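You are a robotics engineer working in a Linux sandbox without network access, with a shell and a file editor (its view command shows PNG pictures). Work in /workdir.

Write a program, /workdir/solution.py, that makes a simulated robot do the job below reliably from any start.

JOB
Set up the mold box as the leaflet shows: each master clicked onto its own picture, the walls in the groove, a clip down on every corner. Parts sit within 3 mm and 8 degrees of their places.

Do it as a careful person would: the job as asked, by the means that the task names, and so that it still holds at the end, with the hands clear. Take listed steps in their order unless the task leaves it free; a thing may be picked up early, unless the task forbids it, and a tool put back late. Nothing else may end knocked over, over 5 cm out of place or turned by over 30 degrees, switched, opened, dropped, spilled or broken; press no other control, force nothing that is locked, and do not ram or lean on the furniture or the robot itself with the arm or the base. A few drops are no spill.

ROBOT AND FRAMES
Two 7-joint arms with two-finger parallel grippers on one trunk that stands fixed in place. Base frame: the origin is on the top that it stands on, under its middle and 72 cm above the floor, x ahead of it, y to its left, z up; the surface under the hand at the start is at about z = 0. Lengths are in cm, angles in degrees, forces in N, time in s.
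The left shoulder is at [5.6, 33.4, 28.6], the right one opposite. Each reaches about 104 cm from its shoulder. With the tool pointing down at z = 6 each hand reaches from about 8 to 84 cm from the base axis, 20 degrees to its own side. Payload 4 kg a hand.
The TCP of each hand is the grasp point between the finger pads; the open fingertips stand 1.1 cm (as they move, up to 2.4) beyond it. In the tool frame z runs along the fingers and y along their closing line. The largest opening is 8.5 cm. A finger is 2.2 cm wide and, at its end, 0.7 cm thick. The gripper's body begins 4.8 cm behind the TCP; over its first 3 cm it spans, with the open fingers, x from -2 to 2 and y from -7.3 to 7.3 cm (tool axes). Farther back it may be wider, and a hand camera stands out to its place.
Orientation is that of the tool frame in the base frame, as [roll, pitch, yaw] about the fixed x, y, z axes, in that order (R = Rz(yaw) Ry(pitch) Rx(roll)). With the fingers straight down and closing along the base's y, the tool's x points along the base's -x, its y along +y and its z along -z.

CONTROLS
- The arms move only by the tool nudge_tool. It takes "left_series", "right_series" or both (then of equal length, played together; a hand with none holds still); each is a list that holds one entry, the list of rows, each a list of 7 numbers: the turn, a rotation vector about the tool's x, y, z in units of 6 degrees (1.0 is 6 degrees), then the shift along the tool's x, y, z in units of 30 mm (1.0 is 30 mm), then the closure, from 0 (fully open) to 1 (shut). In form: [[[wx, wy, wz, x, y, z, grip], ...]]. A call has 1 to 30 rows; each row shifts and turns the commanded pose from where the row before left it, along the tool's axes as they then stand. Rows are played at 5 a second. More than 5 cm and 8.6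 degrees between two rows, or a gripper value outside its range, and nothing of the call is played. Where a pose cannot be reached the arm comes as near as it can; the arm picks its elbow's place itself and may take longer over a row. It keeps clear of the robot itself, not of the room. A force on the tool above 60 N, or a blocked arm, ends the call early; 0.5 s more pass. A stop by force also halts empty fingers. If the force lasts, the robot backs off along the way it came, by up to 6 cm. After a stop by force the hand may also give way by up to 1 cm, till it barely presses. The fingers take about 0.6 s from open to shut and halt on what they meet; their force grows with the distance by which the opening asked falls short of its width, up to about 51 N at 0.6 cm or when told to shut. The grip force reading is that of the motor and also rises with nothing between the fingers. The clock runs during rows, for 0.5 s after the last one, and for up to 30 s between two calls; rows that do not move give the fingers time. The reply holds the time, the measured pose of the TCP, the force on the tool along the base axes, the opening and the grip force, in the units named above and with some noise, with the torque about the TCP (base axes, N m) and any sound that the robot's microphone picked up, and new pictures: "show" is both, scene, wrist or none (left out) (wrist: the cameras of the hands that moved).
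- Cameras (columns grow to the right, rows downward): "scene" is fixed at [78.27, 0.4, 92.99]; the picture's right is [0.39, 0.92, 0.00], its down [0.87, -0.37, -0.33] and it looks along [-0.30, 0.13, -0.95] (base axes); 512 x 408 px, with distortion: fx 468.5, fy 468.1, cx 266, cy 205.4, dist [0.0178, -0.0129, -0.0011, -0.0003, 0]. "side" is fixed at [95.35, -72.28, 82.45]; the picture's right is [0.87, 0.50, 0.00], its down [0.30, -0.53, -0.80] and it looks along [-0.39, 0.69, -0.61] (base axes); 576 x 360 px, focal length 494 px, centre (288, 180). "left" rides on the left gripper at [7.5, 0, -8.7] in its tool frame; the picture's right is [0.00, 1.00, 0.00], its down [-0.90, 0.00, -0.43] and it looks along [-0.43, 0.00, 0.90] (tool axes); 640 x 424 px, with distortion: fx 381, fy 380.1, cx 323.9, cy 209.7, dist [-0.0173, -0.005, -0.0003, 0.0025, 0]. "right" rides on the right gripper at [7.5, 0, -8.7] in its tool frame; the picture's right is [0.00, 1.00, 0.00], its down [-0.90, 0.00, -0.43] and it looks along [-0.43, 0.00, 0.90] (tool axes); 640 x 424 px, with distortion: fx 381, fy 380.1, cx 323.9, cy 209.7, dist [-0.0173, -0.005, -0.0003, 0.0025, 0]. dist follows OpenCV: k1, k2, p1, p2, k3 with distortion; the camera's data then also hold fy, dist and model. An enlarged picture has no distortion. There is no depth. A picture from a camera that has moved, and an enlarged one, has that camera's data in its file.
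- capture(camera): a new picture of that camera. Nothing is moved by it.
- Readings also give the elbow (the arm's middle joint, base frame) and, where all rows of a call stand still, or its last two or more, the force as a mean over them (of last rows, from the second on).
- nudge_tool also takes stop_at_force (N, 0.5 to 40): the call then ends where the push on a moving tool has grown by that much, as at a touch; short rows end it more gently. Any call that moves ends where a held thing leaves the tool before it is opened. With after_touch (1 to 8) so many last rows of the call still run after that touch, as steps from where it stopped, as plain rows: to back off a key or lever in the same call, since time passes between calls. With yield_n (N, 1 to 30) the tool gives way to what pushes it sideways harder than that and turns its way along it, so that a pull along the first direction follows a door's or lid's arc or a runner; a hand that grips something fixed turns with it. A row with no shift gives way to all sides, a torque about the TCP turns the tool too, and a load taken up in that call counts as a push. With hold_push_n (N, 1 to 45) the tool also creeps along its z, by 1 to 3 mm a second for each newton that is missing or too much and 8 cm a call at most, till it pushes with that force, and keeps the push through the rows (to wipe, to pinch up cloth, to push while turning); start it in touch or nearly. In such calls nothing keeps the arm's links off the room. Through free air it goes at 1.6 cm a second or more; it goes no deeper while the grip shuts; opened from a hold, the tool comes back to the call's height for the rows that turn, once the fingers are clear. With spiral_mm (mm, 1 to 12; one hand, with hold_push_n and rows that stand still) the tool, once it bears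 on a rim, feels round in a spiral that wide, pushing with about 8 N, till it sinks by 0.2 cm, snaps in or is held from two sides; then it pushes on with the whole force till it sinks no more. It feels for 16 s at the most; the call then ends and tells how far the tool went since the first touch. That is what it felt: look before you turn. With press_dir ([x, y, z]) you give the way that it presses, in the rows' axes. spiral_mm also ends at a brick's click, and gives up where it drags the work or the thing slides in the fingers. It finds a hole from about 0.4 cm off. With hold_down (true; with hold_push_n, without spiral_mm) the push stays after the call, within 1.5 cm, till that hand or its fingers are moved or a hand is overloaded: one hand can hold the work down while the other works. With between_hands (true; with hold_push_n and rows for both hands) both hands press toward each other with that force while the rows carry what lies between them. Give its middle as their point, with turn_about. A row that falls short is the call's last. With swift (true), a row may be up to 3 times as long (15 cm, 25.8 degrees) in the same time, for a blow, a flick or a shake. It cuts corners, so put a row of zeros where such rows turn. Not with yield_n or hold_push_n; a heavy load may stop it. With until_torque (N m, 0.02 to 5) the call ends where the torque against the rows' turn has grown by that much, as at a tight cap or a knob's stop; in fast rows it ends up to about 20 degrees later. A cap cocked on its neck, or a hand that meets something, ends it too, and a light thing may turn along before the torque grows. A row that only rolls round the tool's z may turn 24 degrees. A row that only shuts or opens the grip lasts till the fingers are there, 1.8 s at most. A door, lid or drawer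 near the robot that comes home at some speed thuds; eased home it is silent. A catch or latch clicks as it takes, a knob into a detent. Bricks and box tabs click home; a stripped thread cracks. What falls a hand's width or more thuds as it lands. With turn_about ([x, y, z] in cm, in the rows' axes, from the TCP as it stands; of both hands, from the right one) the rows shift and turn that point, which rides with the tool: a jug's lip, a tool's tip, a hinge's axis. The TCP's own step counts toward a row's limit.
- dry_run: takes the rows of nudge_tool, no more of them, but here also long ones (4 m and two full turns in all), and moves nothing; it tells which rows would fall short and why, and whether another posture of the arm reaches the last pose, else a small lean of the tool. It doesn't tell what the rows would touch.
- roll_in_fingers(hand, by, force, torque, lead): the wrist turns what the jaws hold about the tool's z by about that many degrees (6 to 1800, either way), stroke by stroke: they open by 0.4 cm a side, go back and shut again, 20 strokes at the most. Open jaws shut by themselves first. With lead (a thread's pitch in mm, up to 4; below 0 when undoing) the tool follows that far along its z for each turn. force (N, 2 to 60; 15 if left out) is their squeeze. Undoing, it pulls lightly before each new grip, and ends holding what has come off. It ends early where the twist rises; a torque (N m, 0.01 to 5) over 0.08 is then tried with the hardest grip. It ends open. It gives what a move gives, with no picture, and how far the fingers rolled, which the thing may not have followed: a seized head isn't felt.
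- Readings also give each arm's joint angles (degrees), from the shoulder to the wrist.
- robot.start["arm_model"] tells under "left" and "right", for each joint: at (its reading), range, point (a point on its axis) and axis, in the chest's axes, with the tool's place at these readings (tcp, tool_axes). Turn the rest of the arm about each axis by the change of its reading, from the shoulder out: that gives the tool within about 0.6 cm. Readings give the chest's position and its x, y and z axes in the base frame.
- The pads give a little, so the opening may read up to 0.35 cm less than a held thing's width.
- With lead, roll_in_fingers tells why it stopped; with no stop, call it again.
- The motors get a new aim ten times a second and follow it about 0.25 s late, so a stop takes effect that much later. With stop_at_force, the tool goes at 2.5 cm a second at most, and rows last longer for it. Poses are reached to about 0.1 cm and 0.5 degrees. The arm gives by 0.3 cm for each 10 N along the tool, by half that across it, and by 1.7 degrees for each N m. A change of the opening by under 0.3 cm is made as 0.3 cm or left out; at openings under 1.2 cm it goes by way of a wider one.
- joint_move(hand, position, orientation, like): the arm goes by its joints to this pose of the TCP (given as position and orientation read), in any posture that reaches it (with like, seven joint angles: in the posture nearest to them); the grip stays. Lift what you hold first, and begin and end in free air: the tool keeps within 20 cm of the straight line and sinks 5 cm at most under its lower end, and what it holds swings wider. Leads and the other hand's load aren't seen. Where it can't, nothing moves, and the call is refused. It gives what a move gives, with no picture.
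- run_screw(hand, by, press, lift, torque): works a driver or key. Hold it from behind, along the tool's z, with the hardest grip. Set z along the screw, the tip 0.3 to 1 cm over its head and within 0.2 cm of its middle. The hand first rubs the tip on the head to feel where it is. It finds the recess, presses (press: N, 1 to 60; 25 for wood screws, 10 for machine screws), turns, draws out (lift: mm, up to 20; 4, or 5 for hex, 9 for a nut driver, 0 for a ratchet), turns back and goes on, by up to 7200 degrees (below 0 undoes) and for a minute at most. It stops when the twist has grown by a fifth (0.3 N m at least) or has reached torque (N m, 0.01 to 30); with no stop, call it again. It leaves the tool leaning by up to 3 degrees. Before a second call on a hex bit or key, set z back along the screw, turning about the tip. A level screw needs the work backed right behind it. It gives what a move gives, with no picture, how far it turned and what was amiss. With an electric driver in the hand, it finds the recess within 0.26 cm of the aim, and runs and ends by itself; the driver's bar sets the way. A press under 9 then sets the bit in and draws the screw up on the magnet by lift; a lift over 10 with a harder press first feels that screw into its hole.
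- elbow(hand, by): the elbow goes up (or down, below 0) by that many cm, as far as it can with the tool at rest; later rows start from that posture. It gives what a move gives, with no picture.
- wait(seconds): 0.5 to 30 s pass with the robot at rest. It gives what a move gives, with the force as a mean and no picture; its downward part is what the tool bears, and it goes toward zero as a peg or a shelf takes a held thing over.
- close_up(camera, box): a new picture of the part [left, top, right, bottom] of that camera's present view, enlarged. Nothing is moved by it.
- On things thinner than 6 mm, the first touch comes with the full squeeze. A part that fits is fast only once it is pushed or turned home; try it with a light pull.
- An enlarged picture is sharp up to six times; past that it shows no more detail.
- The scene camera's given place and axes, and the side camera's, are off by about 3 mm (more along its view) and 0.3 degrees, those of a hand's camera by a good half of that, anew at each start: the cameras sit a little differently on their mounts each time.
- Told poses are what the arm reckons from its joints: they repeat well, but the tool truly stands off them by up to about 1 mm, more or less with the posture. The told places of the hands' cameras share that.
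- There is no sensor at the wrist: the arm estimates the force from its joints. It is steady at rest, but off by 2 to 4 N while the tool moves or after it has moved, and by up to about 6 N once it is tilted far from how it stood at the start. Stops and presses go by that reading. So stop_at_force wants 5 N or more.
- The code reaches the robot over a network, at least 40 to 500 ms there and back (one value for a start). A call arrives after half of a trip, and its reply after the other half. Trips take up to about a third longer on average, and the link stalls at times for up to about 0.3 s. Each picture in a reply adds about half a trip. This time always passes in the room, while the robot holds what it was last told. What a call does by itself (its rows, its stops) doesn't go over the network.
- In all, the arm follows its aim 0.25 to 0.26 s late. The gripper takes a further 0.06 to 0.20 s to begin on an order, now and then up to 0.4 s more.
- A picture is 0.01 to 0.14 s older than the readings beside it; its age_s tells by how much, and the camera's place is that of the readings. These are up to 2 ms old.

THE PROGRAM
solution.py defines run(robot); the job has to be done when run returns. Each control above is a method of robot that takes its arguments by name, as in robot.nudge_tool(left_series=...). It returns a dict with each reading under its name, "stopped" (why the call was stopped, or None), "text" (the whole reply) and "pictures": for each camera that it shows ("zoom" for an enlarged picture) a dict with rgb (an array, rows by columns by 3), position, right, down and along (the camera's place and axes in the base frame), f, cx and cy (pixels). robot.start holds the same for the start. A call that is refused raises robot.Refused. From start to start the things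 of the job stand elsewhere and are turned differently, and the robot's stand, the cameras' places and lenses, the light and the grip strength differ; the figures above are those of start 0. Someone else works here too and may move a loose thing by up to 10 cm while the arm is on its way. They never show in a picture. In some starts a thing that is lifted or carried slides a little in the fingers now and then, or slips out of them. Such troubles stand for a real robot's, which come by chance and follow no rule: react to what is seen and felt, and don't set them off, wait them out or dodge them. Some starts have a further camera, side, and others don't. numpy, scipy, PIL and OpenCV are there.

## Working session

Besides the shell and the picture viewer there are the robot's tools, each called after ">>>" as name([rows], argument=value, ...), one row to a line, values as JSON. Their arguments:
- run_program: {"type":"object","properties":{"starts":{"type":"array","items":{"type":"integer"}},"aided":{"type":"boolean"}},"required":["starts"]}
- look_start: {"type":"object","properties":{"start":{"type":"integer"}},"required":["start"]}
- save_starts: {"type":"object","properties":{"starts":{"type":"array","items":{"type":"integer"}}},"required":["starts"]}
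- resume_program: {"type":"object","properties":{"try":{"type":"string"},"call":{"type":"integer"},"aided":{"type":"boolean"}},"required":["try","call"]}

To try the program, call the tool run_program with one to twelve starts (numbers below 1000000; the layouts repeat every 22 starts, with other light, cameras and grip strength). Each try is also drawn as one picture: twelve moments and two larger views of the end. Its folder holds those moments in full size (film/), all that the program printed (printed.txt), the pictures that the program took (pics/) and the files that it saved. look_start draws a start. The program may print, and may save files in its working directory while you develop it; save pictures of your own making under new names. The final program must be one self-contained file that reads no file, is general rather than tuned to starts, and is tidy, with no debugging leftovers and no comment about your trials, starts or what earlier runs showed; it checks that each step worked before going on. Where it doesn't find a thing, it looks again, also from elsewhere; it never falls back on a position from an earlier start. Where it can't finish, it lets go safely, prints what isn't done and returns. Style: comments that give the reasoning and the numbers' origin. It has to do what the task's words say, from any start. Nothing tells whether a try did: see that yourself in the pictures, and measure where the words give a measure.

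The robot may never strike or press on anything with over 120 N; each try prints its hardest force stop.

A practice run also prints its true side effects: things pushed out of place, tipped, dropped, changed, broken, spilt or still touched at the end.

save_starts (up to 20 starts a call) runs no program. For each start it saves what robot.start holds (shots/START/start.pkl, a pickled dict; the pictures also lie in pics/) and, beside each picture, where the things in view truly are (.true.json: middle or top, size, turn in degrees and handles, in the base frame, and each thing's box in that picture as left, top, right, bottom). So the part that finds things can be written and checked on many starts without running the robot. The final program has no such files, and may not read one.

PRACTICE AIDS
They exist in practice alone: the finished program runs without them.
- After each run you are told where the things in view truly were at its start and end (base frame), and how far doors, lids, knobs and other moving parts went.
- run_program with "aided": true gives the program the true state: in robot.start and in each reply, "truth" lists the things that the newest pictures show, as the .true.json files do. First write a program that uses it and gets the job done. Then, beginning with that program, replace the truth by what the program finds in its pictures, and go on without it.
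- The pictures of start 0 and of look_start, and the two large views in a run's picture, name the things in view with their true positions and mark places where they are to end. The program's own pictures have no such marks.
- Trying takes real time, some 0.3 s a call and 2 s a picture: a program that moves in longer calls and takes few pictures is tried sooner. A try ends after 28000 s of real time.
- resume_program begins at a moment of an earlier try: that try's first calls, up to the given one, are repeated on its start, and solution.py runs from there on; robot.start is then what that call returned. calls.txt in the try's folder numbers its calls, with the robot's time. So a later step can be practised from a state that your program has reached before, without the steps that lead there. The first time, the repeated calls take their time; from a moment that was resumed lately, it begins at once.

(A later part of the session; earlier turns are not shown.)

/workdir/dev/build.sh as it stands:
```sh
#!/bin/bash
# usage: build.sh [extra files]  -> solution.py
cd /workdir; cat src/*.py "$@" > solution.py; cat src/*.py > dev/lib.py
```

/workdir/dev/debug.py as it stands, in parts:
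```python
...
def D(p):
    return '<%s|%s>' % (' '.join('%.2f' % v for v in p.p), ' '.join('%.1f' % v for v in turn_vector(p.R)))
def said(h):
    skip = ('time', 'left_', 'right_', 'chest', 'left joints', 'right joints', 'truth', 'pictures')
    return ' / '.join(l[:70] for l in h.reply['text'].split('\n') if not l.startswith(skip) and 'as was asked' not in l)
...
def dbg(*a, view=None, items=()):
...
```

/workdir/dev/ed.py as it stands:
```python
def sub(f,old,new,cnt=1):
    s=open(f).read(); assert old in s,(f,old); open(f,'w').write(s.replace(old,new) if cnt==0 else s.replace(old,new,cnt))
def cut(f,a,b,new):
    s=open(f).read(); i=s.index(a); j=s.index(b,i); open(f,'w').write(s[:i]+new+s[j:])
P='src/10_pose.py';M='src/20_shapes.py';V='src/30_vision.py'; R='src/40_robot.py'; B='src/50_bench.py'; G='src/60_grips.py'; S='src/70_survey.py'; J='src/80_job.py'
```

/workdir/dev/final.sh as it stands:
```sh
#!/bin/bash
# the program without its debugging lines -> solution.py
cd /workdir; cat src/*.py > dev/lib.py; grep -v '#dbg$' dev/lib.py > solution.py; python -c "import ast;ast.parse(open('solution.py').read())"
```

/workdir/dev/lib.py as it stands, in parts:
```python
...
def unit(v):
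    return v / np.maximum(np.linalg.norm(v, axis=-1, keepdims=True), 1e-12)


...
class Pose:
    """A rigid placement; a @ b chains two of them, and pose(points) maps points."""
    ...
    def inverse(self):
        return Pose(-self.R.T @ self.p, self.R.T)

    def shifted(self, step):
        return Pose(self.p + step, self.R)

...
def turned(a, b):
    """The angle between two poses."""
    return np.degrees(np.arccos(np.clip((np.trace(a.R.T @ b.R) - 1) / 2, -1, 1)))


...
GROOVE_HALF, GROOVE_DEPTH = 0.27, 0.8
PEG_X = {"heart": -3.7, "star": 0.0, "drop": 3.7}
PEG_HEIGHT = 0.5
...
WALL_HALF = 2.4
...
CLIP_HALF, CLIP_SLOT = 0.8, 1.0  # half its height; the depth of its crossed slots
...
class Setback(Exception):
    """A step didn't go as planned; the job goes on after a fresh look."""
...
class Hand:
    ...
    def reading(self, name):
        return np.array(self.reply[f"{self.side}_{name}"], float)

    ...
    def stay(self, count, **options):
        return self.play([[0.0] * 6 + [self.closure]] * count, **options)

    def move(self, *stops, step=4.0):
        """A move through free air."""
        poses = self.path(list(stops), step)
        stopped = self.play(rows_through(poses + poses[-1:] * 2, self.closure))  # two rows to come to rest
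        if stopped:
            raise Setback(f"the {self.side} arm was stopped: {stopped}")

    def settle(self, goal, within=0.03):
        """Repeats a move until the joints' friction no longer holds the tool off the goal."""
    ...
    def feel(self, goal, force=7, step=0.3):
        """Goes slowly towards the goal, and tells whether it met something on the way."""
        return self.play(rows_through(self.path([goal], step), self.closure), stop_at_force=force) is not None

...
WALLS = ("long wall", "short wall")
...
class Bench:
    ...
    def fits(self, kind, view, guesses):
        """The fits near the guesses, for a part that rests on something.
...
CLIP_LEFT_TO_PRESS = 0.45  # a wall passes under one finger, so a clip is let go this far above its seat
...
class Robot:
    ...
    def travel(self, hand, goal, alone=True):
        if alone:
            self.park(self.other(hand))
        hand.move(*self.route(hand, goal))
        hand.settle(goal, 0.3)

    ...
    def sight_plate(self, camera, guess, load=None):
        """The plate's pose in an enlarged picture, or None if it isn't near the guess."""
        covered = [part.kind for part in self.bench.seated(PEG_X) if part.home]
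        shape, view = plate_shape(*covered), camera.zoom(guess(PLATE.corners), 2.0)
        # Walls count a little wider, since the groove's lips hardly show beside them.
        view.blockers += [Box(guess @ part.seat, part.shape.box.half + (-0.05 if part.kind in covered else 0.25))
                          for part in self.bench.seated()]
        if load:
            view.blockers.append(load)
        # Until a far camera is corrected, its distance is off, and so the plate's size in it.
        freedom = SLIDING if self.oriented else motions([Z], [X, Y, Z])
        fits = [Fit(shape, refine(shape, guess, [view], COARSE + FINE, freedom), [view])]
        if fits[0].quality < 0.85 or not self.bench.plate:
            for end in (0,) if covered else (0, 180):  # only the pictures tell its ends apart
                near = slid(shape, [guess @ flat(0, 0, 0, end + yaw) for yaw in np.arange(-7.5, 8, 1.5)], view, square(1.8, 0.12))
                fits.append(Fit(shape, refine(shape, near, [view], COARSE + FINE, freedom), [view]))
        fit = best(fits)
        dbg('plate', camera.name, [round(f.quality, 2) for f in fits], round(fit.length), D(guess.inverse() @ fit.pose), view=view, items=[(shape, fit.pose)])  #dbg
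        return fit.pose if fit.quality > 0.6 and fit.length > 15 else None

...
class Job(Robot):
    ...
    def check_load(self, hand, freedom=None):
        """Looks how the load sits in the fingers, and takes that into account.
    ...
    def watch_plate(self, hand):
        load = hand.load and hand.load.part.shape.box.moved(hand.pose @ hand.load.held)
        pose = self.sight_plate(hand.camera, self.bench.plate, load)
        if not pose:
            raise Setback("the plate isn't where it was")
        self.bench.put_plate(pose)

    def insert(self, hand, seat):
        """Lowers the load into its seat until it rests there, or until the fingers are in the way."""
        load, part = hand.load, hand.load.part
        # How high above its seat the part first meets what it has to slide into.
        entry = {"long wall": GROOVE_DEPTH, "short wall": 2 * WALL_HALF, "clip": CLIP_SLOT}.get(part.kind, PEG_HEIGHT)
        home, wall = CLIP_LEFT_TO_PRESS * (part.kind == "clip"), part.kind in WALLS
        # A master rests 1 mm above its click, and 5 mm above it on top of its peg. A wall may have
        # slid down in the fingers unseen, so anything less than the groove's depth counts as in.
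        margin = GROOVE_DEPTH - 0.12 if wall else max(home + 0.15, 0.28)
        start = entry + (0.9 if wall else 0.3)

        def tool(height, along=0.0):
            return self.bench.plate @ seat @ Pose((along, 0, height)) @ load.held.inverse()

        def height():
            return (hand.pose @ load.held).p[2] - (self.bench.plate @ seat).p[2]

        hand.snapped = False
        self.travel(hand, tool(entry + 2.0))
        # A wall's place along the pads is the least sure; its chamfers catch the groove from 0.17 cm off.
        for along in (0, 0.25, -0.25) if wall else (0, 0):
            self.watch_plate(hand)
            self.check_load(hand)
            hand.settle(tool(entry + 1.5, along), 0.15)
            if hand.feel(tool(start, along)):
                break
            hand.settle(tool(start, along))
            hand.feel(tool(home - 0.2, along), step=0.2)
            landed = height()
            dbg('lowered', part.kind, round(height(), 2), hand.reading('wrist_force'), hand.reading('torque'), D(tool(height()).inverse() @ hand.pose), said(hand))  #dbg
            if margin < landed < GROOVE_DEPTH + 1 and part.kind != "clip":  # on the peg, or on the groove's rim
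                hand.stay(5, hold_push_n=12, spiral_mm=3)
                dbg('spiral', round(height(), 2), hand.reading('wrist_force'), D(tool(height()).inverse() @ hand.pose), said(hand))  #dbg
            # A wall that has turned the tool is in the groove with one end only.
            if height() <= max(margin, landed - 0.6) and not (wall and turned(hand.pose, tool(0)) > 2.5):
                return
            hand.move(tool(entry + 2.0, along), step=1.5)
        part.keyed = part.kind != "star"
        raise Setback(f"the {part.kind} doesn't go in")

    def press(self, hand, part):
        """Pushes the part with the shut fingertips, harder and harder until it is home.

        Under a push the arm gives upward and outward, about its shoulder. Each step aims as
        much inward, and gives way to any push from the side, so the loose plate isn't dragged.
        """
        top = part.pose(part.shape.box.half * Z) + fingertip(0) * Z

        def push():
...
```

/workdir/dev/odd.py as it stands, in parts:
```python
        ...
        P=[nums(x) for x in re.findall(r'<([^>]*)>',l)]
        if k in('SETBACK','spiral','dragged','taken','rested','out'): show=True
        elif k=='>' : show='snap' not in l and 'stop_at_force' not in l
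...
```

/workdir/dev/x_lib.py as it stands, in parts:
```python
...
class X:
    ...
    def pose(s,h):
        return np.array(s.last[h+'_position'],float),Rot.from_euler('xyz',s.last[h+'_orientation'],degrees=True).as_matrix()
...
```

```bash
cd /workdir && dev/final.sh && python dev/odd.py 029_start1008 029_start1012 029_start1013 029_start1014 029_start1015 029_start1016 029_start1017 029_start1019 029_start1020 029_start1021 029_start1003 | grep -v " teal \| plan \| dry " | cut -c1-170
```

```text
== 029_start1008
#37 70s spot scene [56.  -5.9  2. ] (heart, (0.56), 13, <56.10 -5.90 1.72|23.3 11.2 176.8>, TRUE [51.8, -9.5, 1.6] y-68.0 t0) [o014]
#80 182s plate right [(0.62), (0.98), (0.9)] 118 <0.48 0.14 0.00|0.0 0.0 0.1> [o027]
#143 270s lowered drop 0.22 [-1.  -0.2  0. ] [-0.34 -0.18 -0.13] <0.06 0.04 -0.00|0.1 0.1 -0.1>
#218 378s lowered short wall 0.29 [ 2.7 -0.2  0.4] [0.32 0.33 0.09] <0.01 0.04 -0.00|-0.1 -0.2 -0.3>
#221 381s plate left [(0.79), (0.79)] 68 <-0.12 -0.02 0.00|0.0 0.0 0.3> [o062]
#245 416s plate left [(0.73), (0.73)] 50 <0.03 0.01 0.00|0.0 0.0 -0.2> [o069]
#324 523s rested clip <0.03 0.01 -0.09|-0.2 -0.0 -0.2> TRUE [40.1, 14.6, 1.8] y46.0 t0
#368 582s rested clip <0.02 0.10 -0.06|0.2 -0.2 0.5> TRUE [57.9, 9.7, 1.8] y45.0 t0
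press [28, 24, 18, 14, 13, 12, 14] low [0.16, 0.14, 0.22, -0.03, -0.02, 0.29, 0.05, 0.37, 0.4, 0.4, 0.38]
== 029_start1012
#141 267s plate left [(0.61), (0.96)] 92 <0.06 0.45 0.00|0.0 0.0 1.7> [o037]
#329 544s rested clip <-0.02 -0.01 0.05|-0.2 -0.1 0.1> TRUE [38.1, 4.0, 1.8] y91.0 t0
#356 577s plate right [(0.76), (0.48)] 38 <-0.00 -0.04 0.00|0.0 0.0 -0.2> [o090]
#380 622s rested clip <-0.06 -0.08 -0.02|-0.2 -0.1 0.3> TRUE [54.1, 25.0, 1.8] y-89.0 t0
press [20, 34, 26, 16, 20, 16, 13] low [0.16, 0.11, 0.18, 0.05, 0.0, 0.03, 0.02, 0.31, 0.25, 0.32, 0.27]
== 029_start1013
#62 148s rested star <0.03 0.05 -0.01|0.1 -0.1 0.1> TRUE [37.9, 4.3, 1.6] y30.0 t0
#102 203s near 0.1 <66.07 4.55 1.06|-22.4 18.4 -77.4> <-0.00 0.05 -0.02|-0.0 -0.0 0.0> [o030]
#102 203s SETBACK the heart has moved [(4.92, ), (0.0, )]
#114 209s sight scene heart None TRUE [68.9, -2.1, 0.6] y-120.0 t0 [o040]
#258 409s lowered short wall 0.35 [-0.8  0.2  0.9] [ 0.05 -0.21 -0.16] <0.00 0.05 0.00|-0.1 0.1 -0.0>
press [30, 27, 38, 19, 20, 16, 19] low [0.06, 0.19, 0.17, 0.0, -0.02, 0.35, 0.0, 0.22, 0.25, 0.32, 0.24]
== 029_start1014
#79 184s plate left [(0.63), (0.98), (0.9)] 118 <-0.50 0.14 0.00|0.0 0.0 -0.2> [o023]
#145 278s taken 2.15 2.1546093726877573 <-0.03 -0.00 2.18|121.6 132.7 0.0> [ 1.4 -2.7 -0.3]
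#154 304s rested drop <-0.06 -0.04 0.03|0.0 -0.0 0.1> TRUE [53.8, 21.2, 1.6] y120.0 t0
#177 333s lowered drop 0.21 [ 0.3 -0.1  2. ] [-0.24  0.37  0.07] <-0.00 -0.04 0.00|0.1 -0.2 -0.0>
#180 336s plate left [(0.27), (0.99)] 94 <0.27 0.41 0.00|0.0 0.0 0.7> [o044]
#223 396s near 0.67 <43.43 -18.96 3.40|0.0 -0.0 90.2> <0.03 -0.03 0.00|0.0 -0.0 -0.0> [o055]
#247 426s sight right short wall ((0.57), (0.9), <43.83 15.54 3.40|-0.0 -0.0 0.2>, <0.01 -0.07 -0.00|0.0 -0.0 -180.0>) TRUE [44.0, 15.5, 3.4] y-180.0 t0 [o060]
#263 455s lowered short wall 0.37 [ 0.9 -1.   0.5] [-0.14  0.21  0.08] <0.00 -0.05 -0.00|-0.2 0.1 0.2>
#407 646s   > nudge_tool {} [stopped in row 11 (right hand): the held thing left the tool; the commanded pose is now th]
#407 646s SETBACK the clip slipped out of the fingers [(0.0, ), (0.0, stopped in row 11 (right hand): the held thing left the tool; the comm)]
#421 662s sight scene clip ((0.36), 1, <42.97 2.37 2.67|8.9 -72.6 -10.4>, <1.09 -1.66 0.88|-31.5 -71.0 -63.0>) TRUE [45.1, 5.8, 6.2] y0.0 t0 [o107]
#434 678s   > nudge_tool {} [stopped in row 5 (right hand): the held thing left the tool; the commanded pose is now the]
#434 678s SETBACK the clip slipped out of the fingers [(0.0, ), (0.0, stopped in row 5 (right hand): the held thing left the tool; the comma)]
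#437 684s plate scene [(0.78), (0.78)] 55 <0.09 0.24 0.00|0.0 0.0 0.2> [o112]
#484 746s taken 2.61 2.6 <0.00 0.00 2.30|127.3 127.3 0.0> [ 1.2 -3.1  0.1]
#493 772s rested clip <-0.09 0.02 -0.05|-0.1 -0.1 -0.3> TRUE [37.8, -2.8, 1.8] y1.0 t1
press [30, 21, 34, 18, 16, 15, 16] low [0.2, 0.15, 0.21, -0.03, 0.01, 0.37, 0.01, 0.37, 0.34, 0.29, 0.36]
== 029_start1015
#107 229s plate right [(0.63), (0.98)] 95 <-0.08 -0.39 0.00|0.0 0.0 1.5> [o030]
press [30, 18, 25, 17, 18, 16, 17] low [-0.01, 0.05, 0.15, -0.08, -0.05, -0.02, -0.0, 0.3, 0.29, 0.32, 0.26]
== 029_start1016
#377 614s taken 2.59 2.6000000000000005 <0.00 0.00 2.30|180.0 -0.0 0.0> [-0.7  0.8 -2.9]
#384 632s rested clip <-0.09 0.04 -0.05|-0.2 0.1 -0.1> TRUE [38.1, 9.9, 1.8] y-179.0 t0
press [21, 28, 28, 13, 19, 13, 13] low [0.11, 0.08, 0.16, -0.06, 0.02, -0.01, -0.05, 0.34, 0.35, 0.35, 0.31]
== 029_start1017
#97 228s rested heart <0.01 -0.06 -0.03|0.1 0.1 0.3> TRUE [60.1, -7.9, 1.6] y150.0 t1
#215 412s lowered long wall 0.5 [-0.6  0.5  0.2] [ 0.03 -0.5   0.06] <0.00 -0.06 0.00|-0.1 0.2 -0.3>
#239 453s lowered short wall 0.75 [ 0.3 -0.2 -0.5] [ 0.01 -0.14  0.27] <0.04 -0.02 0.00|0.0 -0.0 -0.1>
#240 470s spiral 0.72 [1.4 0.7 5. ] <-0.03 0.30 -0.00|-0.1 0.1 -0.9> the left tool went since the first touch: [-0.07, -0.32, -0.02]
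#242 472s plate left [(0.38), (0.85)] 75 <-0.37 0.11 0.00|0.0 0.0 0.2> [o062]
#251 490s lowered short wall 0.68 [-0.3 -0.4  0.2] [ 0.29 -0.43  0.21] <0.24 0.03 0.00|0.1 -0.0 -0.1>
#252 507s spiral 0.65 [-1.2  1.6  6.1] <0.52 -0.06 0.00|0.3 0.4 0.5> the left tool went since the first touch: [0.29, 0.1, -0.01]
#256 512s plate left [(0.42), (0.83)] 89 <-0.05 -0.51 0.00|0.0 0.0 -0.1> [o064]
#390 723s rested clip <-0.17 0.01 0.01|-0.1 0.2 0.2> TRUE [60.0, 25.3, 2.2] y179.0 t22
press [30, 29, 22, 13, 18, 14, 17] low [0.14, 0.01, 0.04, -0.03, 0.5, 0.75, 0.68, -0.01, 0.26, 0.26, 0.34, 0.26]
== 029_start1019
#105 249s plate right [(0.24), (0.93)] 88 <0.07 -0.40 0.00|0.0 0.0 1.5> [o031]
#143 318s plate left [(0.27), (0.95)] 92 <0.09 0.39 0.00|0.0 0.0 1.7> [o038]
#344 670s lowered clip 0.76 [-1.  -0.2  2. ] [-0.1  -0.27  0.24] <0.06 -0.10 -0.00|-0.1 0.1 -0.1>
#381 736s rested clip <-0.00 0.02 0.05|-0.3 -0.2 -0.1> TRUE [59.8, 24.8, 1.9] y3.0 t7
press [21, 22, 23, 15, 16, 17, 19] low [0.07, 0.06, 0.08, -0.01, 0.04, -0.02, -0.05, 0.18, 0.22, 0.76, 0.18, 0.23]
== 029_start1020
#48 125s rested star <-0.00 0.02 0.07|-0.2 0.2 -0.1> TRUE [53.8, 21.2, 1.6] y18.0 t0
#151 287s   > nudge_tool {} [stopped in row 9 (right hand): the held thing left the tool; the commanded pose is now the]
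#151 287s SETBACK the drop slipped out of the fingers [(0.0, ), (0.0, stopped in row 9 (right hand): the held thing left the tool; the comma)]
#163 292s sight scene drop None TRUE [57.2, -0.5, 1.6] y57.0 t0 [o048]
#183 332s rested drop <0.01 0.02 -0.05|0.2 0.1 -0.0> TRUE [58.0, -24.0, 1.6] y90.0 t0
#227 390s sight right long wall ((0.55), (0.91), <50.40 -18.95 3.40|0.0 -0.0 90.0>, <-0.02 0.11 0.00|-0.0 0.0 -0.1>) TRUE [50.5, -19.0, 3.4] y90.0 t0 [o061]
#256 430s near 0.65 <43.48 -18.97 3.40|0.0 -0.0 90.1> <-0.04 0.02 0.00|-0.0 -0.0 -0.0> [o070]
#442 696s load 0.96 <-0.03 -0.00 0.40|-0.1 -0.6 0.3> 2.59 TRUE [54.4, 6.1, 8.8] y89.0 t0 <54.51 6.09 8.77|0.4 0.2 -90.8> [o114]
press [30, 30, 23, 16, 19, 16, 16] low [-0.04, 0.13, 0.13, -0.06, 0.01, 0.03, -0.03, 0.27, 0.3, 0.31, 0.22]
== 029_start1021
#87 117s SETBACK the hands find no way to meet [(2.86, ), (8.53, )]
#94 139s rested star <-0.01 -0.02 -0.06|0.2 0.3 0.0> TRUE [38.4, 8.9, 1.6] y-96.0 t1
#148 218s lowered star 0.63 [-3.5 -0.1 -3.2] [ 0.02 -0.4   0.11] <-0.05 0.08 0.00|-0.2 -0.0 0.0>
#149 236s spiral 0.26 [-3.3 -2.1  5.7] <0.41 0.27 -0.00|-0.3 -0.1 0.7> the right tool went since the first touch: [-0.42, 0.31, -0.38]
#152 239s plate right [(0.62), (0.96), (0.88)] 116 <0.39 0.25 0.00|0.0 0.0 -0.2> [o039]
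#169 264s near 0.13 <63.40 -8.08 1.49|-0.0 0.0 2.3> <-0.02 0.00 -0.06|0.0 0.0 -0.0> [o042]
#169 264s SETBACK the heart has moved [(8.53, ), (4.73, )]
#174 270s sight scene long wall ((0.57), (0.75), <50.63 -18.95 3.40|-0.0 -0.0 90.0>, <0.01 -0.03 0.00|0.0 -0.0 -0.0>) TRUE [50.5, -19.0, 3.4] y90.0 t0 [o045]
#182 270s sight scene heart None TRUE [58.9, -3.6, 1.6] y10.0 t0 [o053]
#209 313s plate right [(0.25), (0.94)] 83 <0.06 -0.39 0.00|0.0 0.0 1.4> [o060]
#290 422s near 0.65 <43.66 -18.97 3.40|0.0 0.0 89.5> <0.02 -0.01 0.00|-0.0 -0.0 -0.5> [o078]
press [34, 22, 26, 16, 16, 14, 14] low [0.63, 0.06, 0.15, -0.04, -0.03, -0.02, 0.02, 0.33, 0.25, 0.23, 0.28]
== 029_start1003
#111 214s lowered heart 0.21 [0.5 1.1 0.9] [-0.11 -0.22 -0.11] <-0.01 0.06 0.00|-0.0 -0.2 0.1>
#249 401s plate left [(0.79), (0.79)] 52 <0.00 0.02 0.00|0.0 0.0 -0.2> [o063]
#310 486s   > nudge_tool {} [heard: thud, stopped in row 7 (right hand): the held thing left the tool; the commanded pose is now the]
#310 486s SETBACK the clip slipped out of the fingers [(0.0, ), (0.0, heard: thud / stopped in row 7 (right hand): the held thing left the tool; the comma)]
#323 506s sight scene clip ((0.31), 1, <31.81 27.82 0.80|-0.0 -0.0 89.4>, <-2.36 -0.41 -1.06|0.0 -0.0 128.0>) TRUE [40.4, 17.7, 1.8] y45.0 t0 [o084]
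#409 628s rested clip <-0.05 -0.01 -0.02|0.1 0.0 -0.1> TRUE [54.0, 24.8, 2.1] y90.0 t20
#427 652s   > nudge_tool {} [stopped in row 10 (left hand): the held thing left the tool; the commanded pose is now the]
#427 652s SETBACK the clip slipped out of the fingers [(0.0, stopped in row 10 (left hand): the held thing left the tool; the comma), (0.0, )]
#441 666s sight scene clip None TRUE [54.2, 20.4, 2.3] y-66.0 t90 [o118]
#458 695s rested clip <-0.07 0.02 -0.01|-0.1 0.1 0.1> TRUE [54.1, 24.6, 2.1] y-60.0 t20
press [30, 28, 19, 21, 16, 14, 12] low [0.11, 0.21, 0.13, -0.01, 0.01, 0.02, 0.04, 0.3, 0.24, 0.19, 0.32]
```

```bash
cd /workdir && grep -A26 "^#1[01][0-9] .* plan star" runs/029_start1021/log.txt | cut -c1-200; grep -B6 -A10 "lowered clip 0.76" runs/029_start1019/log.txt | cut -c1-200; grep " dry " runs/029_start1021/log.txt | head -3 | cut -c1-300
```

```text
#110 145s plan star right 0.3 grip <0.09 -0.12 2.13|55.6 -171.2 -0.0> 2.86 twists 256 55 leans 0 0 
#113 161s sight right star ((0.96), 1, <38.36 8.90 1.55|0.0 -0.0 120.1>, <-0.04 -0.00 0.00|0.0 -0.0 -0.0>) TRUE [38.4, 8.9, 1.6] y-96.0 t0 [o031]
#115 163s near 0.93 <38.39 8.90 1.62|0.0 -0.0 120.1> <-0.01 -0.02 0.07|0.0 0.0 0.0> [o032]
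#123 173s gripped 2.86 2.86 40.8 [-2.9  0.1 -0.8] 
#124 173s load0 0.93 0.95 
#124 173s load 0.93 <0.01 -0.00 -0.00|-0.0 0.0 -0.1> 2.86 TRUE [38.4, 8.9, 1.6] y-96.0 t0 <38.41 8.88 1.64|-0.0 0.2 120.0> [o033]
#128 177s meet 4.0 [52. -2. 16.] 54 60 leans 90 90 
#131 184s load0 0.93 0.96 
#131 184s load 0.93 <-0.00 0.00 -0.00|0.0 -0.0 -0.1> 2.86 TRUE [52.1, 0.1, 16.1] y0.0 t90 <52.18 0.04 16.05|15.6 119.2 -119.5> [o034]
#134 192s offer 0.87 <0.20 0.15 -0.24|-0.0 -0.4 -0.1> [o035]
#134 192s socket [0.24 0.37 0.99 0.38 0.25] [o036]
#139 208s plate right [(0.97)] 111 <-0.02 0.00 0.00|0.0 0.0 -0.0> [o037]
#140 208s load0 0.93 0.94 
#140 208s load 0.93 <0.00 -0.00 0.00|0.0 -0.0 0.1> 2.86 TRUE [49.9, 0.0, 5.4] y90.0 t0 <50.11 -0.01 5.46|-0.3 -0.2 90.0> [o038]
#148 218s lowered star 0.63 [-3.5 -0.1 -3.2] [ 0.02 -0.4   0.11] <-0.05 0.08 0.00|-0.2 -0.0 0.0>  
#149 236s spiral 0.26 [-3.3 -2.1  5.7] <0.41 0.27 -0.00|-0.3 -0.1 0.7> the right tool went since the first touch: [-0.42, 0.31, -0.38] 
#152 239s plate right [(0.62), (0.96), (0.88)] 116 <0.39 0.25 0.00|0.0 0.0 -0.2> [o039]
#153 239s sits right star 0.94 17 <-0.01 -0.04 0.00|0.0 0.0 -0.4> TRUE [49.6, 0.4, 3.1] y89.0 t0 [o040]
#157 246s touch [ 0.04 -0.05  0.04] [-2.3  0.6  0.6] 
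#162 252s   > nudge_tool {} [heard: snap] 
#162 252s press 5 [-0.02 -0.09 -0.09] [ 2.1 -1.3 34.2] True 
#163 254s SEATED star TRUE [49.6, 0.4, 3.0] y89.0 t0 
#164 254s plan heart right 0.42 grip <-0.00 -0.08 2.13|180.0 -0.0 0.0> 2.85 twists 201 125 leans 0 0 
#167 262s sight right heart ((0.96), 1, <63.42 -8.08 1.55|-0.0 0.0 2.4>, <0.04 -0.01 0.00|-0.0 0.0 0.1>) TRUE [63.3, -8.2, 1.6] y2.0 t0 [o041]
#169 264s near 0.13 <63.40 -8.08 1.49|-0.0 0.0 2.3> <-0.02 0.00 -0.06|0.0 0.0 -0.0> [o042]
#169 264s SETBACK the heart has moved [(8.53, ), (4.73, )] 
#172 270s plate scene [(0.95)] 161 <0.01 -0.03 0.00|0.0 0.0 0.0> [o043]
#331 648s gripped 2.59 2.6 38.7 [-1.  -1.8  0. ] 
#332 648s load0 0.87 0.88 
#332 648s load 0.87 <-0.03 -0.02 -0.00|-0.0 0.0 -0.3> 2.59 TRUE [41.2, 29.1, 1.8] y93.0 t0 <41.31 29.36 1.62|-0.2 0.2 -86.9> [o084]
#335 655s plate left [(0.85)] 26 <-0.08 -0.31 0.00|0.0 0.0 0.0> [o085]
#336 655s load0 0.92 0.92 
#336 655s load 0.92 <-0.00 -0.01 0.00|0.0 -0.0 -0.1> 2.59 TRUE [54.4, 3.9, 9.5] y93.0 t0 <54.50 4.23 9.24|-0.1 -0.0 -86.8> [o086]
#344 670s lowered clip 0.76 [-1.  -0.2  2. ] [-0.1  -0.27  0.24] <0.06 -0.10 -0.00|-0.1 0.1 -0.1>  
#346 672s plate left [(0.83), (0.98)] 23 <0.26 0.01 0.00|0.0 0.0 -0.0> [o087]
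#347 672s load0 0.91 0.92 
#347 672s load 0.91 <-0.00 0.00 0.00|-0.0 -0.0 0.0> 2.59 TRUE [54.6, 3.9, 9.4] y93.0 t0 <54.74 4.23 9.19|-0.1 -0.0 -86.8> [o088]
#355 687s lowered clip 0.18 [-2.5 -1.6  2.6] [-0.12 -0.45  0.19] <0.04 0.06 -0.00|0.2 0.1 0.0>  
#358 691s plate left [(0.98)] 24 <0.01 0.01 0.00|0.0 0.0 0.0> [o089]
#359 691s sits left clip 0.91 15 <0.11 0.04 0.00|0.0 0.0 -0.5> TRUE [54.7, 4.2, 6.2] y93.0 t2 [o090]
#363 699s touch [-0.05 -0.06 -0.07] [ 1.5 -2.1  4.2] 
#365 702s press 2 [-0.04 -0.06 -0.1 ] [-0.1 -2.6 17.2] False 
#366 705s SEATED clip TRUE [54.7, 4.2, 6.2] y93.0 t1 
#367 705s plan clip left 1.11 grip <0.63 -0.00 2.37|-0.0 -165.0 -0.0> 2.6 twists 170 77 leans 4 15 
#48 117s   dry left <52.19 2.21 15.87|90.0 -2.5 2.6> left hand would fall short: row 2, 3, 4 (row 2: joint 4 at its end (1 is at the shoulder); short by 0.9 cm and 0.0 degrees; another posture of the arm reaches the last pose) 
#49 117s   dry left <52.25 2.21 15.90|87.2 -26.0 26.1> left hand would fall short: row 2, 3, 4 (row 2: joint 4 at its end (1 is at the shoulder); short by 0.9 cm and 0.0 degrees; another posture of the arm reaches the last pose) 
#50 117s   dry left <52.15 2.21 15.87|89.7 9.2 -9.2> left hand would fall short: row 2, 3, 4 (row 2: joint 4 at its end (1 is at the shoulder); short by 0.9 cm and 0.0 degrees; another posture of the arm reaches the last pose) 
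```

```bash
cd /workdir && cat > /tmp/e.py <<'EOF'
from ed import *
sub(S,"if fits[0].quality < 0.85 or not self.bench.plate:","if fits[0].quality < 0.92 or not self.bench.plate:")
cut(J,"    def insert(self, hand, seat):","    def press(self, hand, part):",'''    def insert(self, hand, seat):
        """Lowers the load into its seat until it rests there, or until the fingers are in the way."""
        load, part = hand.load, hand.load.part
        # How high above its seat the part first meets what it has to slide into.
        entry = {"long wall": GROOVE_DEPTH, "short wall": 2 * WALL_HALF, "clip": CLIP_SLOT}.get(part.kind, PEG_HEIGHT)
        home, wall = CLIP_LEFT_TO_PRESS * (part.kind == "clip"), part.kind in WALLS
        # A master rests 1 mm above its click, and 5 mm above it on top of its peg. A wall that
        # is clearly below the groove's rim is in.
        margin = GROOVE_DEPTH - 0.2 if wall else max(home + 0.15, 0.28)
        start = entry + (0.9 if wall else 0.3)

        def tool(height, along=0.0):
            return self.bench.plate @ seat @ Pose((along, 0, height)) @ load.held.inverse()

        def height():
            return (hand.pose @ load.held).p[2] - (self.bench.plate @ seat).p[2]

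        def sound():
            """A wall may slide down in the fingers unseen. A touch beside the groove tells how far."""
            aside = 0.85 * self.bench.plate.R @ unit(seat.p * (1, 1, 0))
            hand.move(tool(entry + 2.0).shifted(aside))
            hand.feel(tool(GROOVE_DEPTH - 0.4).shifted(aside), step=0.2)
            dbg('sounded', round(height() - GROOVE_DEPTH, 2), said(hand))  #dbg
            load.held = hand.pose.inverse() @ (hand.pose @ load.held).shifted((GROOVE_DEPTH - height()) * Z)
            hand.move(tool(entry + 2.0).shifted(aside), tool(entry + 2.0), step=1.5)

        hand.snapped = False
        self.travel(hand, tool(entry + 2.0))
        # A wall's place along the pads is the least sure; its chamfers catch the groove from 0.17 cm off.
        for again, along in enumerate((0, 0, 0.25, -0.25) if wall else (0, 0)):
            if wall and again:
                sound()
            self.watch_plate(hand)
            self.check_load(hand)
            hand.settle(tool(entry + 1.5, along), 0.15)
            if not hand.feel(tool(start, along)):
                hand.settle(tool(start, along))
                hand.feel(tool(home - 0.2, along), step=0.2)
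            dbg('lowered', part.kind, round(height(), 2), hand.reading('wrist_force'), hand.reading('torque'), D(tool(height()).inverse() @ hand.pose), said(hand))  #dbg
            if margin < height() < 1.2 and (part.kind in PEG_X or wall and again):  # on the peg, or the groove's rim
                hand.stay(5, hold_push_n=12, spiral_mm=3)
                dbg('spiral', round(height(), 2), hand.reading('wrist_force'), D(tool(height()).inverse() @ hand.pose), said(hand))  #dbg
            # A wall that has turned the tool is in the groove with one end only.
            if height() <= margin and not (wall and turned(hand.pose, tool(0)) > 2.5):
                return
            hand.move(tool(entry + 2.0, along), step=1.5)
        part.keyed = part.kind != "star"
        raise Setback(f"the {part.kind} doesn't go in")

''')
EOF
PYTHONPATH=dev:$PYTHONPATH python /tmp/e.py && sed -i "s/('SETBACK','spiral'/('SETBACK','sounded','spiral'/" dev/odd.py && cat > /tmp/hack.py <<'EOF'

_nl = Job.note_load
_ks = [0.7, 1.1, 1.4, 0.75, 0, 0, 0, 0, 0, 0]
def _note(self, hand, part, grip):
    _nl(self, hand, part, grip)
    if part.kind in WALLS:
        k = _ks.pop(0); hand.load.held = hand.load.held.shifted(-k * Z); dbg('FAKE', k)
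Job.note_load = _note
EOF
dev/build.sh dev/debug.py /tmp/hack.py
```

```text
(no output)
```

>>> run_program(starts=[1030,1024,1039,1033], aided=true)

```text
start 1030: the program ran to its end; ended at 1107 s after 700 calls; force stops 0; side effects: none; picture: runs/030_start1030/film.png
truly, at the start (base frame, cm): long wall middle [29.3, -13.8, 3.4], turned 45.0 degrees; long wall middle [24.4, -8.8, 3.4], turned 45.0 degrees; short wall middle [49.1, 15.2, 3.4], turned 135.0 degrees; short wall middle [54.1, 20.2, 3.4], turned 135.0 degrees; corner clip middle [60.3, -5.7, 0.8], turned -34.0 degrees; corner clip middle [54.6, 5.1, 1.8], turned -56.0 degrees; corner clip middle [59.4, 27.3, 1.3], turned -111.0 degrees; corner clip middle [49.1, 26.1, 1.8], turned 121.0 degrees; heart master middle [51.8, -9.5, 1.6], turned -68.0 degrees; star master middle [45.8, -17.5, 1.6], turned 2.0 degrees; drop master middle [34.5, 5.1, 1.6], turned 135.0 degrees; mold box leaflet middle [25.4, 25.9, 13.3], turned 43.0 degrees; mold base plate middle [42.4, 0.0, 2.0], turned 45.0 degrees; mold kit board middle [41.7, 0.7, 1.2], turned 45.0 degrees
truly, at the end (base frame, cm): long wall middle [45.3, -2.8, 4.0], turned 46.0 degrees; long wall middle [39.2, 3.1, 4.0], turned 46.0 degrees; short wall middle [38.1, -4.1, 4.0], turned 136.0 degrees; short wall middle [46.5, 4.5, 4.0], turned 136.0 degrees; corner clip middle [49.7, 1.6, 6.2], turned -134.0 degrees; corner clip middle [35.0, -1.2, 6.2], turned -134.0 degrees; corner clip middle [41.1, -7.1, 6.2], turned -134.0 degrees; corner clip middle [43.5, 7.5, 6.2], turned 48.0 degrees; heart master middle [39.7, -2.6, 3.0], turned 46.0 degrees; star master middle [42.1, 0.2, 3.0], turned 46.0 degrees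; drop master middle [44.8, 2.8, 3.0], turned 46.0 degrees; mold box leaflet middle [25.4, 25.9, 13.3], turned 43.0 degrees
Setback: the clip doesn't show in its place
Setback: the clip has moved
Setback: the clip isn't where it was
Setback: the clip isn't where it was
Setback: the clip isn't where it was
Setback: the clip isn't where it was
Not done: clip

start 1024: the program ran to its end; ended at 770 s after 473 calls; force stops 0; side effects: none; picture: runs/030_start1024/film.png
truly, at the start (base frame, cm): long wall middle [50.5, -19.0, 3.4], turned 90.0 degrees; long wall middle [43.5, -19.0, 3.4], turned 90.0 degrees; short wall middle [44.0, 15.5, 3.4], turned -180.0 degrees; short wall middle [44.0, 22.5, 3.4], turned -180.0 degrees; corner clip middle [53.9, 14.9, 1.8], turned -52.0 degrees; corner clip middle [55.7, 27.3, 1.8], turned -38.0 degrees; corner clip middle [38.5, 9.2, 1.8], turned 26.0 degrees; corner clip middle [44.2, 30.7, 1.5], turned 145.0 degrees; heart master middle [43.6, -28.6, 1.6], turned 103.0 degrees; star master middle [67.0, -9.6, 0.6], turned -46.0 degrees; drop master middle [64.8, -24.8, 1.6], turned -141.0 degrees; mold base plate middle [50.0, 0.0, 2.0], turned 90.0 degrees; mold kit board middle [49.0, 0.0, 1.2], turned 90.0 degrees; mold box leaflet middle [18.7, 3.8, 13.3], turned 86.0 degrees
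truly, at the end (base frame, cm): long wall middle [54.7, 0.1, 4.0], turned 91.0 degrees; long wall middle [46.2, 0.0, 4.0], turned 91.0 degrees; short wall middle [38.4, 8.9, 1.3], turned -144.0 degrees; short wall middle [50.6, -6.0, 4.0], turned 1.0 degrees; corner clip middle [53.9, 14.9, 1.8], turned -52.0 degrees; corner clip middle [55.7, 27.3, 1.8], turned -38.0 degrees; corner clip middle [38.0, 0.1, 1.8], turned -29.0 degrees; corner clip middle [45.1, 31.9, 1.3], turned 146.0 degrees; heart master middle [50.6, -3.7, 3.0], turned 90.0 degrees; star master middle [50.3, 0.0, 3.0], turned 91.0 degrees; drop master middle [50.4, 3.7, 3.0], turned 91.0 degrees
Setback: the short wall slipped out of the fingers
Setback: the short wall slipped out of the fingers
Setback: the short wall had to be slid into the open
Setback: the short wall slipped out of the fingers
Setback: the short wall slipped out of the fingers
Setback: the short wall had to be slid into the open
Not done: short wall, clip, clip, clip, clip

start 1039: the program ran to its end; ended at 747 s after 465 calls; force stops 0; side effects: none; picture: runs/030_start1039/film.png
truly, at the start (base frame, cm): long wall middle [50.5, -9.0, 3.4], turned 90.0 degrees; long wall middle [43.5, -9.0, 3.4], turned 90.0 degrees; short wall middle [44.0, 25.5, 3.4], turned 180.0 degrees; short wall middle [44.0, 32.5, 3.4], turned 180.0 degrees; corner clip middle [46.2, 22.1, 1.8], turned -172.0 degrees; corner clip middle [53.6, 32.2, 1.8], turned -120.0 degrees; corner clip middle [53.4, 21.7, 1.8], turned -125.0 degrees; corner clip middle [66.9, 34.3, 1.3], turned -74.0 degrees; heart master middle [65.7, -17.3, 1.2], turned -176.0 degrees; star master middle [66.7, 20.6, 0.6], turned 138.0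 degrees; drop master middle [41.4, 2.8, 1.6], turned 24.0 degrees; mold base plate middle [50.0, 10.0, 2.0], turned 90.0 degrees; mold kit board middle [49.0, 10.0, 1.2], turned 90.0 degrees; mold box leaflet middle [21.0, -0.1, 13.3], turned 89.0 degrees
truly, at the end (base frame, cm): long wall middle [45.8, 10.0, 4.0], turned 90.0 degrees; long wall middle [54.3, 10.1, 4.0], turned 90.0 degrees; short wall middle [50.1, 4.0, 4.0], turned 180.0 degrees; short wall middle [50.0, 16.0, 4.0], turned 180.0 degrees; corner clip middle [54.3, 4.0, 6.2], turned -90.0 degrees; corner clip middle [45.8, 4.0, 6.2], turned -90.0 degrees; corner clip middle [45.8, 16.1, 6.2], turned 1.0 degrees; corner clip middle [54.3, 16.0, 6.2], turned 180.0 degrees; heart master middle [50.1, 6.4, 3.0], turned 90.0 degrees; star master middle [49.9, 10.1, 3.0], turned 90.0 degrees; drop master middle [50.0, 13.8, 3.0], turned 90.0 degrees

start 1033: the program ran to its end; ended at 1089 s after 672 calls; force stops 1, the hardest at 60 N; side effects: none; picture: runs/030_start1033/film.png
truly, at the start (base frame, cm): long wall middle [50.5, -9.0, 3.4], turned 90.0 degrees; long wall middle [43.5, -9.0, 3.4], turned 90.0 degrees; short wall middle [44.0, 25.5, 3.4], turned 180.0 degrees; short wall middle [44.0, 32.5, 3.4], turned 180.0 degrees; corner clip middle [56.6, 28.9, 1.8], turned 162.0 degrees; corner clip middle [36.3, 36.5, 1.8], turned -85.0 degrees; corner clip middle [57.7, 41.7, 1.3], turned 43.0 degrees; corner clip middle [64.6, 31.8, 1.8], turned -83.0 degrees; heart master middle [36.2, -11.4, 1.6], turned -162.0 degrees; star master middle [37.7, 12.6, 1.6], turned 44.0 degrees; drop master middle [61.3, -17.7, 1.6], turned 178.0 degrees; mold base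 plate middle [50.0, 10.0, 2.0], turned 90.0 degrees; mold kit board middle [49.0, 10.0, 1.2], turned 90.0 degrees; mold box leaflet middle [18.2, 2.6, 13.3], turned 96.0 degrees
truly, at the end (base frame, cm): long wall middle [45.6, 10.6, 4.0], turned 94.0 degrees; long wall middle [54.1, 11.2, 4.0], turned 94.0 degrees; short wall middle [50.2, 4.9, 4.0], turned -176.0 degrees; short wall middle [49.5, 16.9, 4.0], turned -176.0 degrees; corner clip middle [45.2, 16.6, 6.2], turned -86.0 degrees; corner clip middle [54.5, 5.2, 6.2], turned -176.0 degrees; corner clip middle [53.7, 17.1, 6.2], turned 94.0 degrees; corner clip middle [45.9, 4.7, 6.2], turned -177.0 degrees; heart master middle [50.2, 7.2, 3.0], turned 94.0 degrees; star master middle [49.7, 10.9, 3.0], turned 94.0 degrees; drop master middle [49.5, 14.6, 3.0], turned 94.0 degrees
Setback: the star slipped out of the fingers
Setback: the star has turned in the fingers
Setback: the star slipped in the fingers
Setback: the star slipped out of the fingers
Setback: the heart slipped out of the fingers
```

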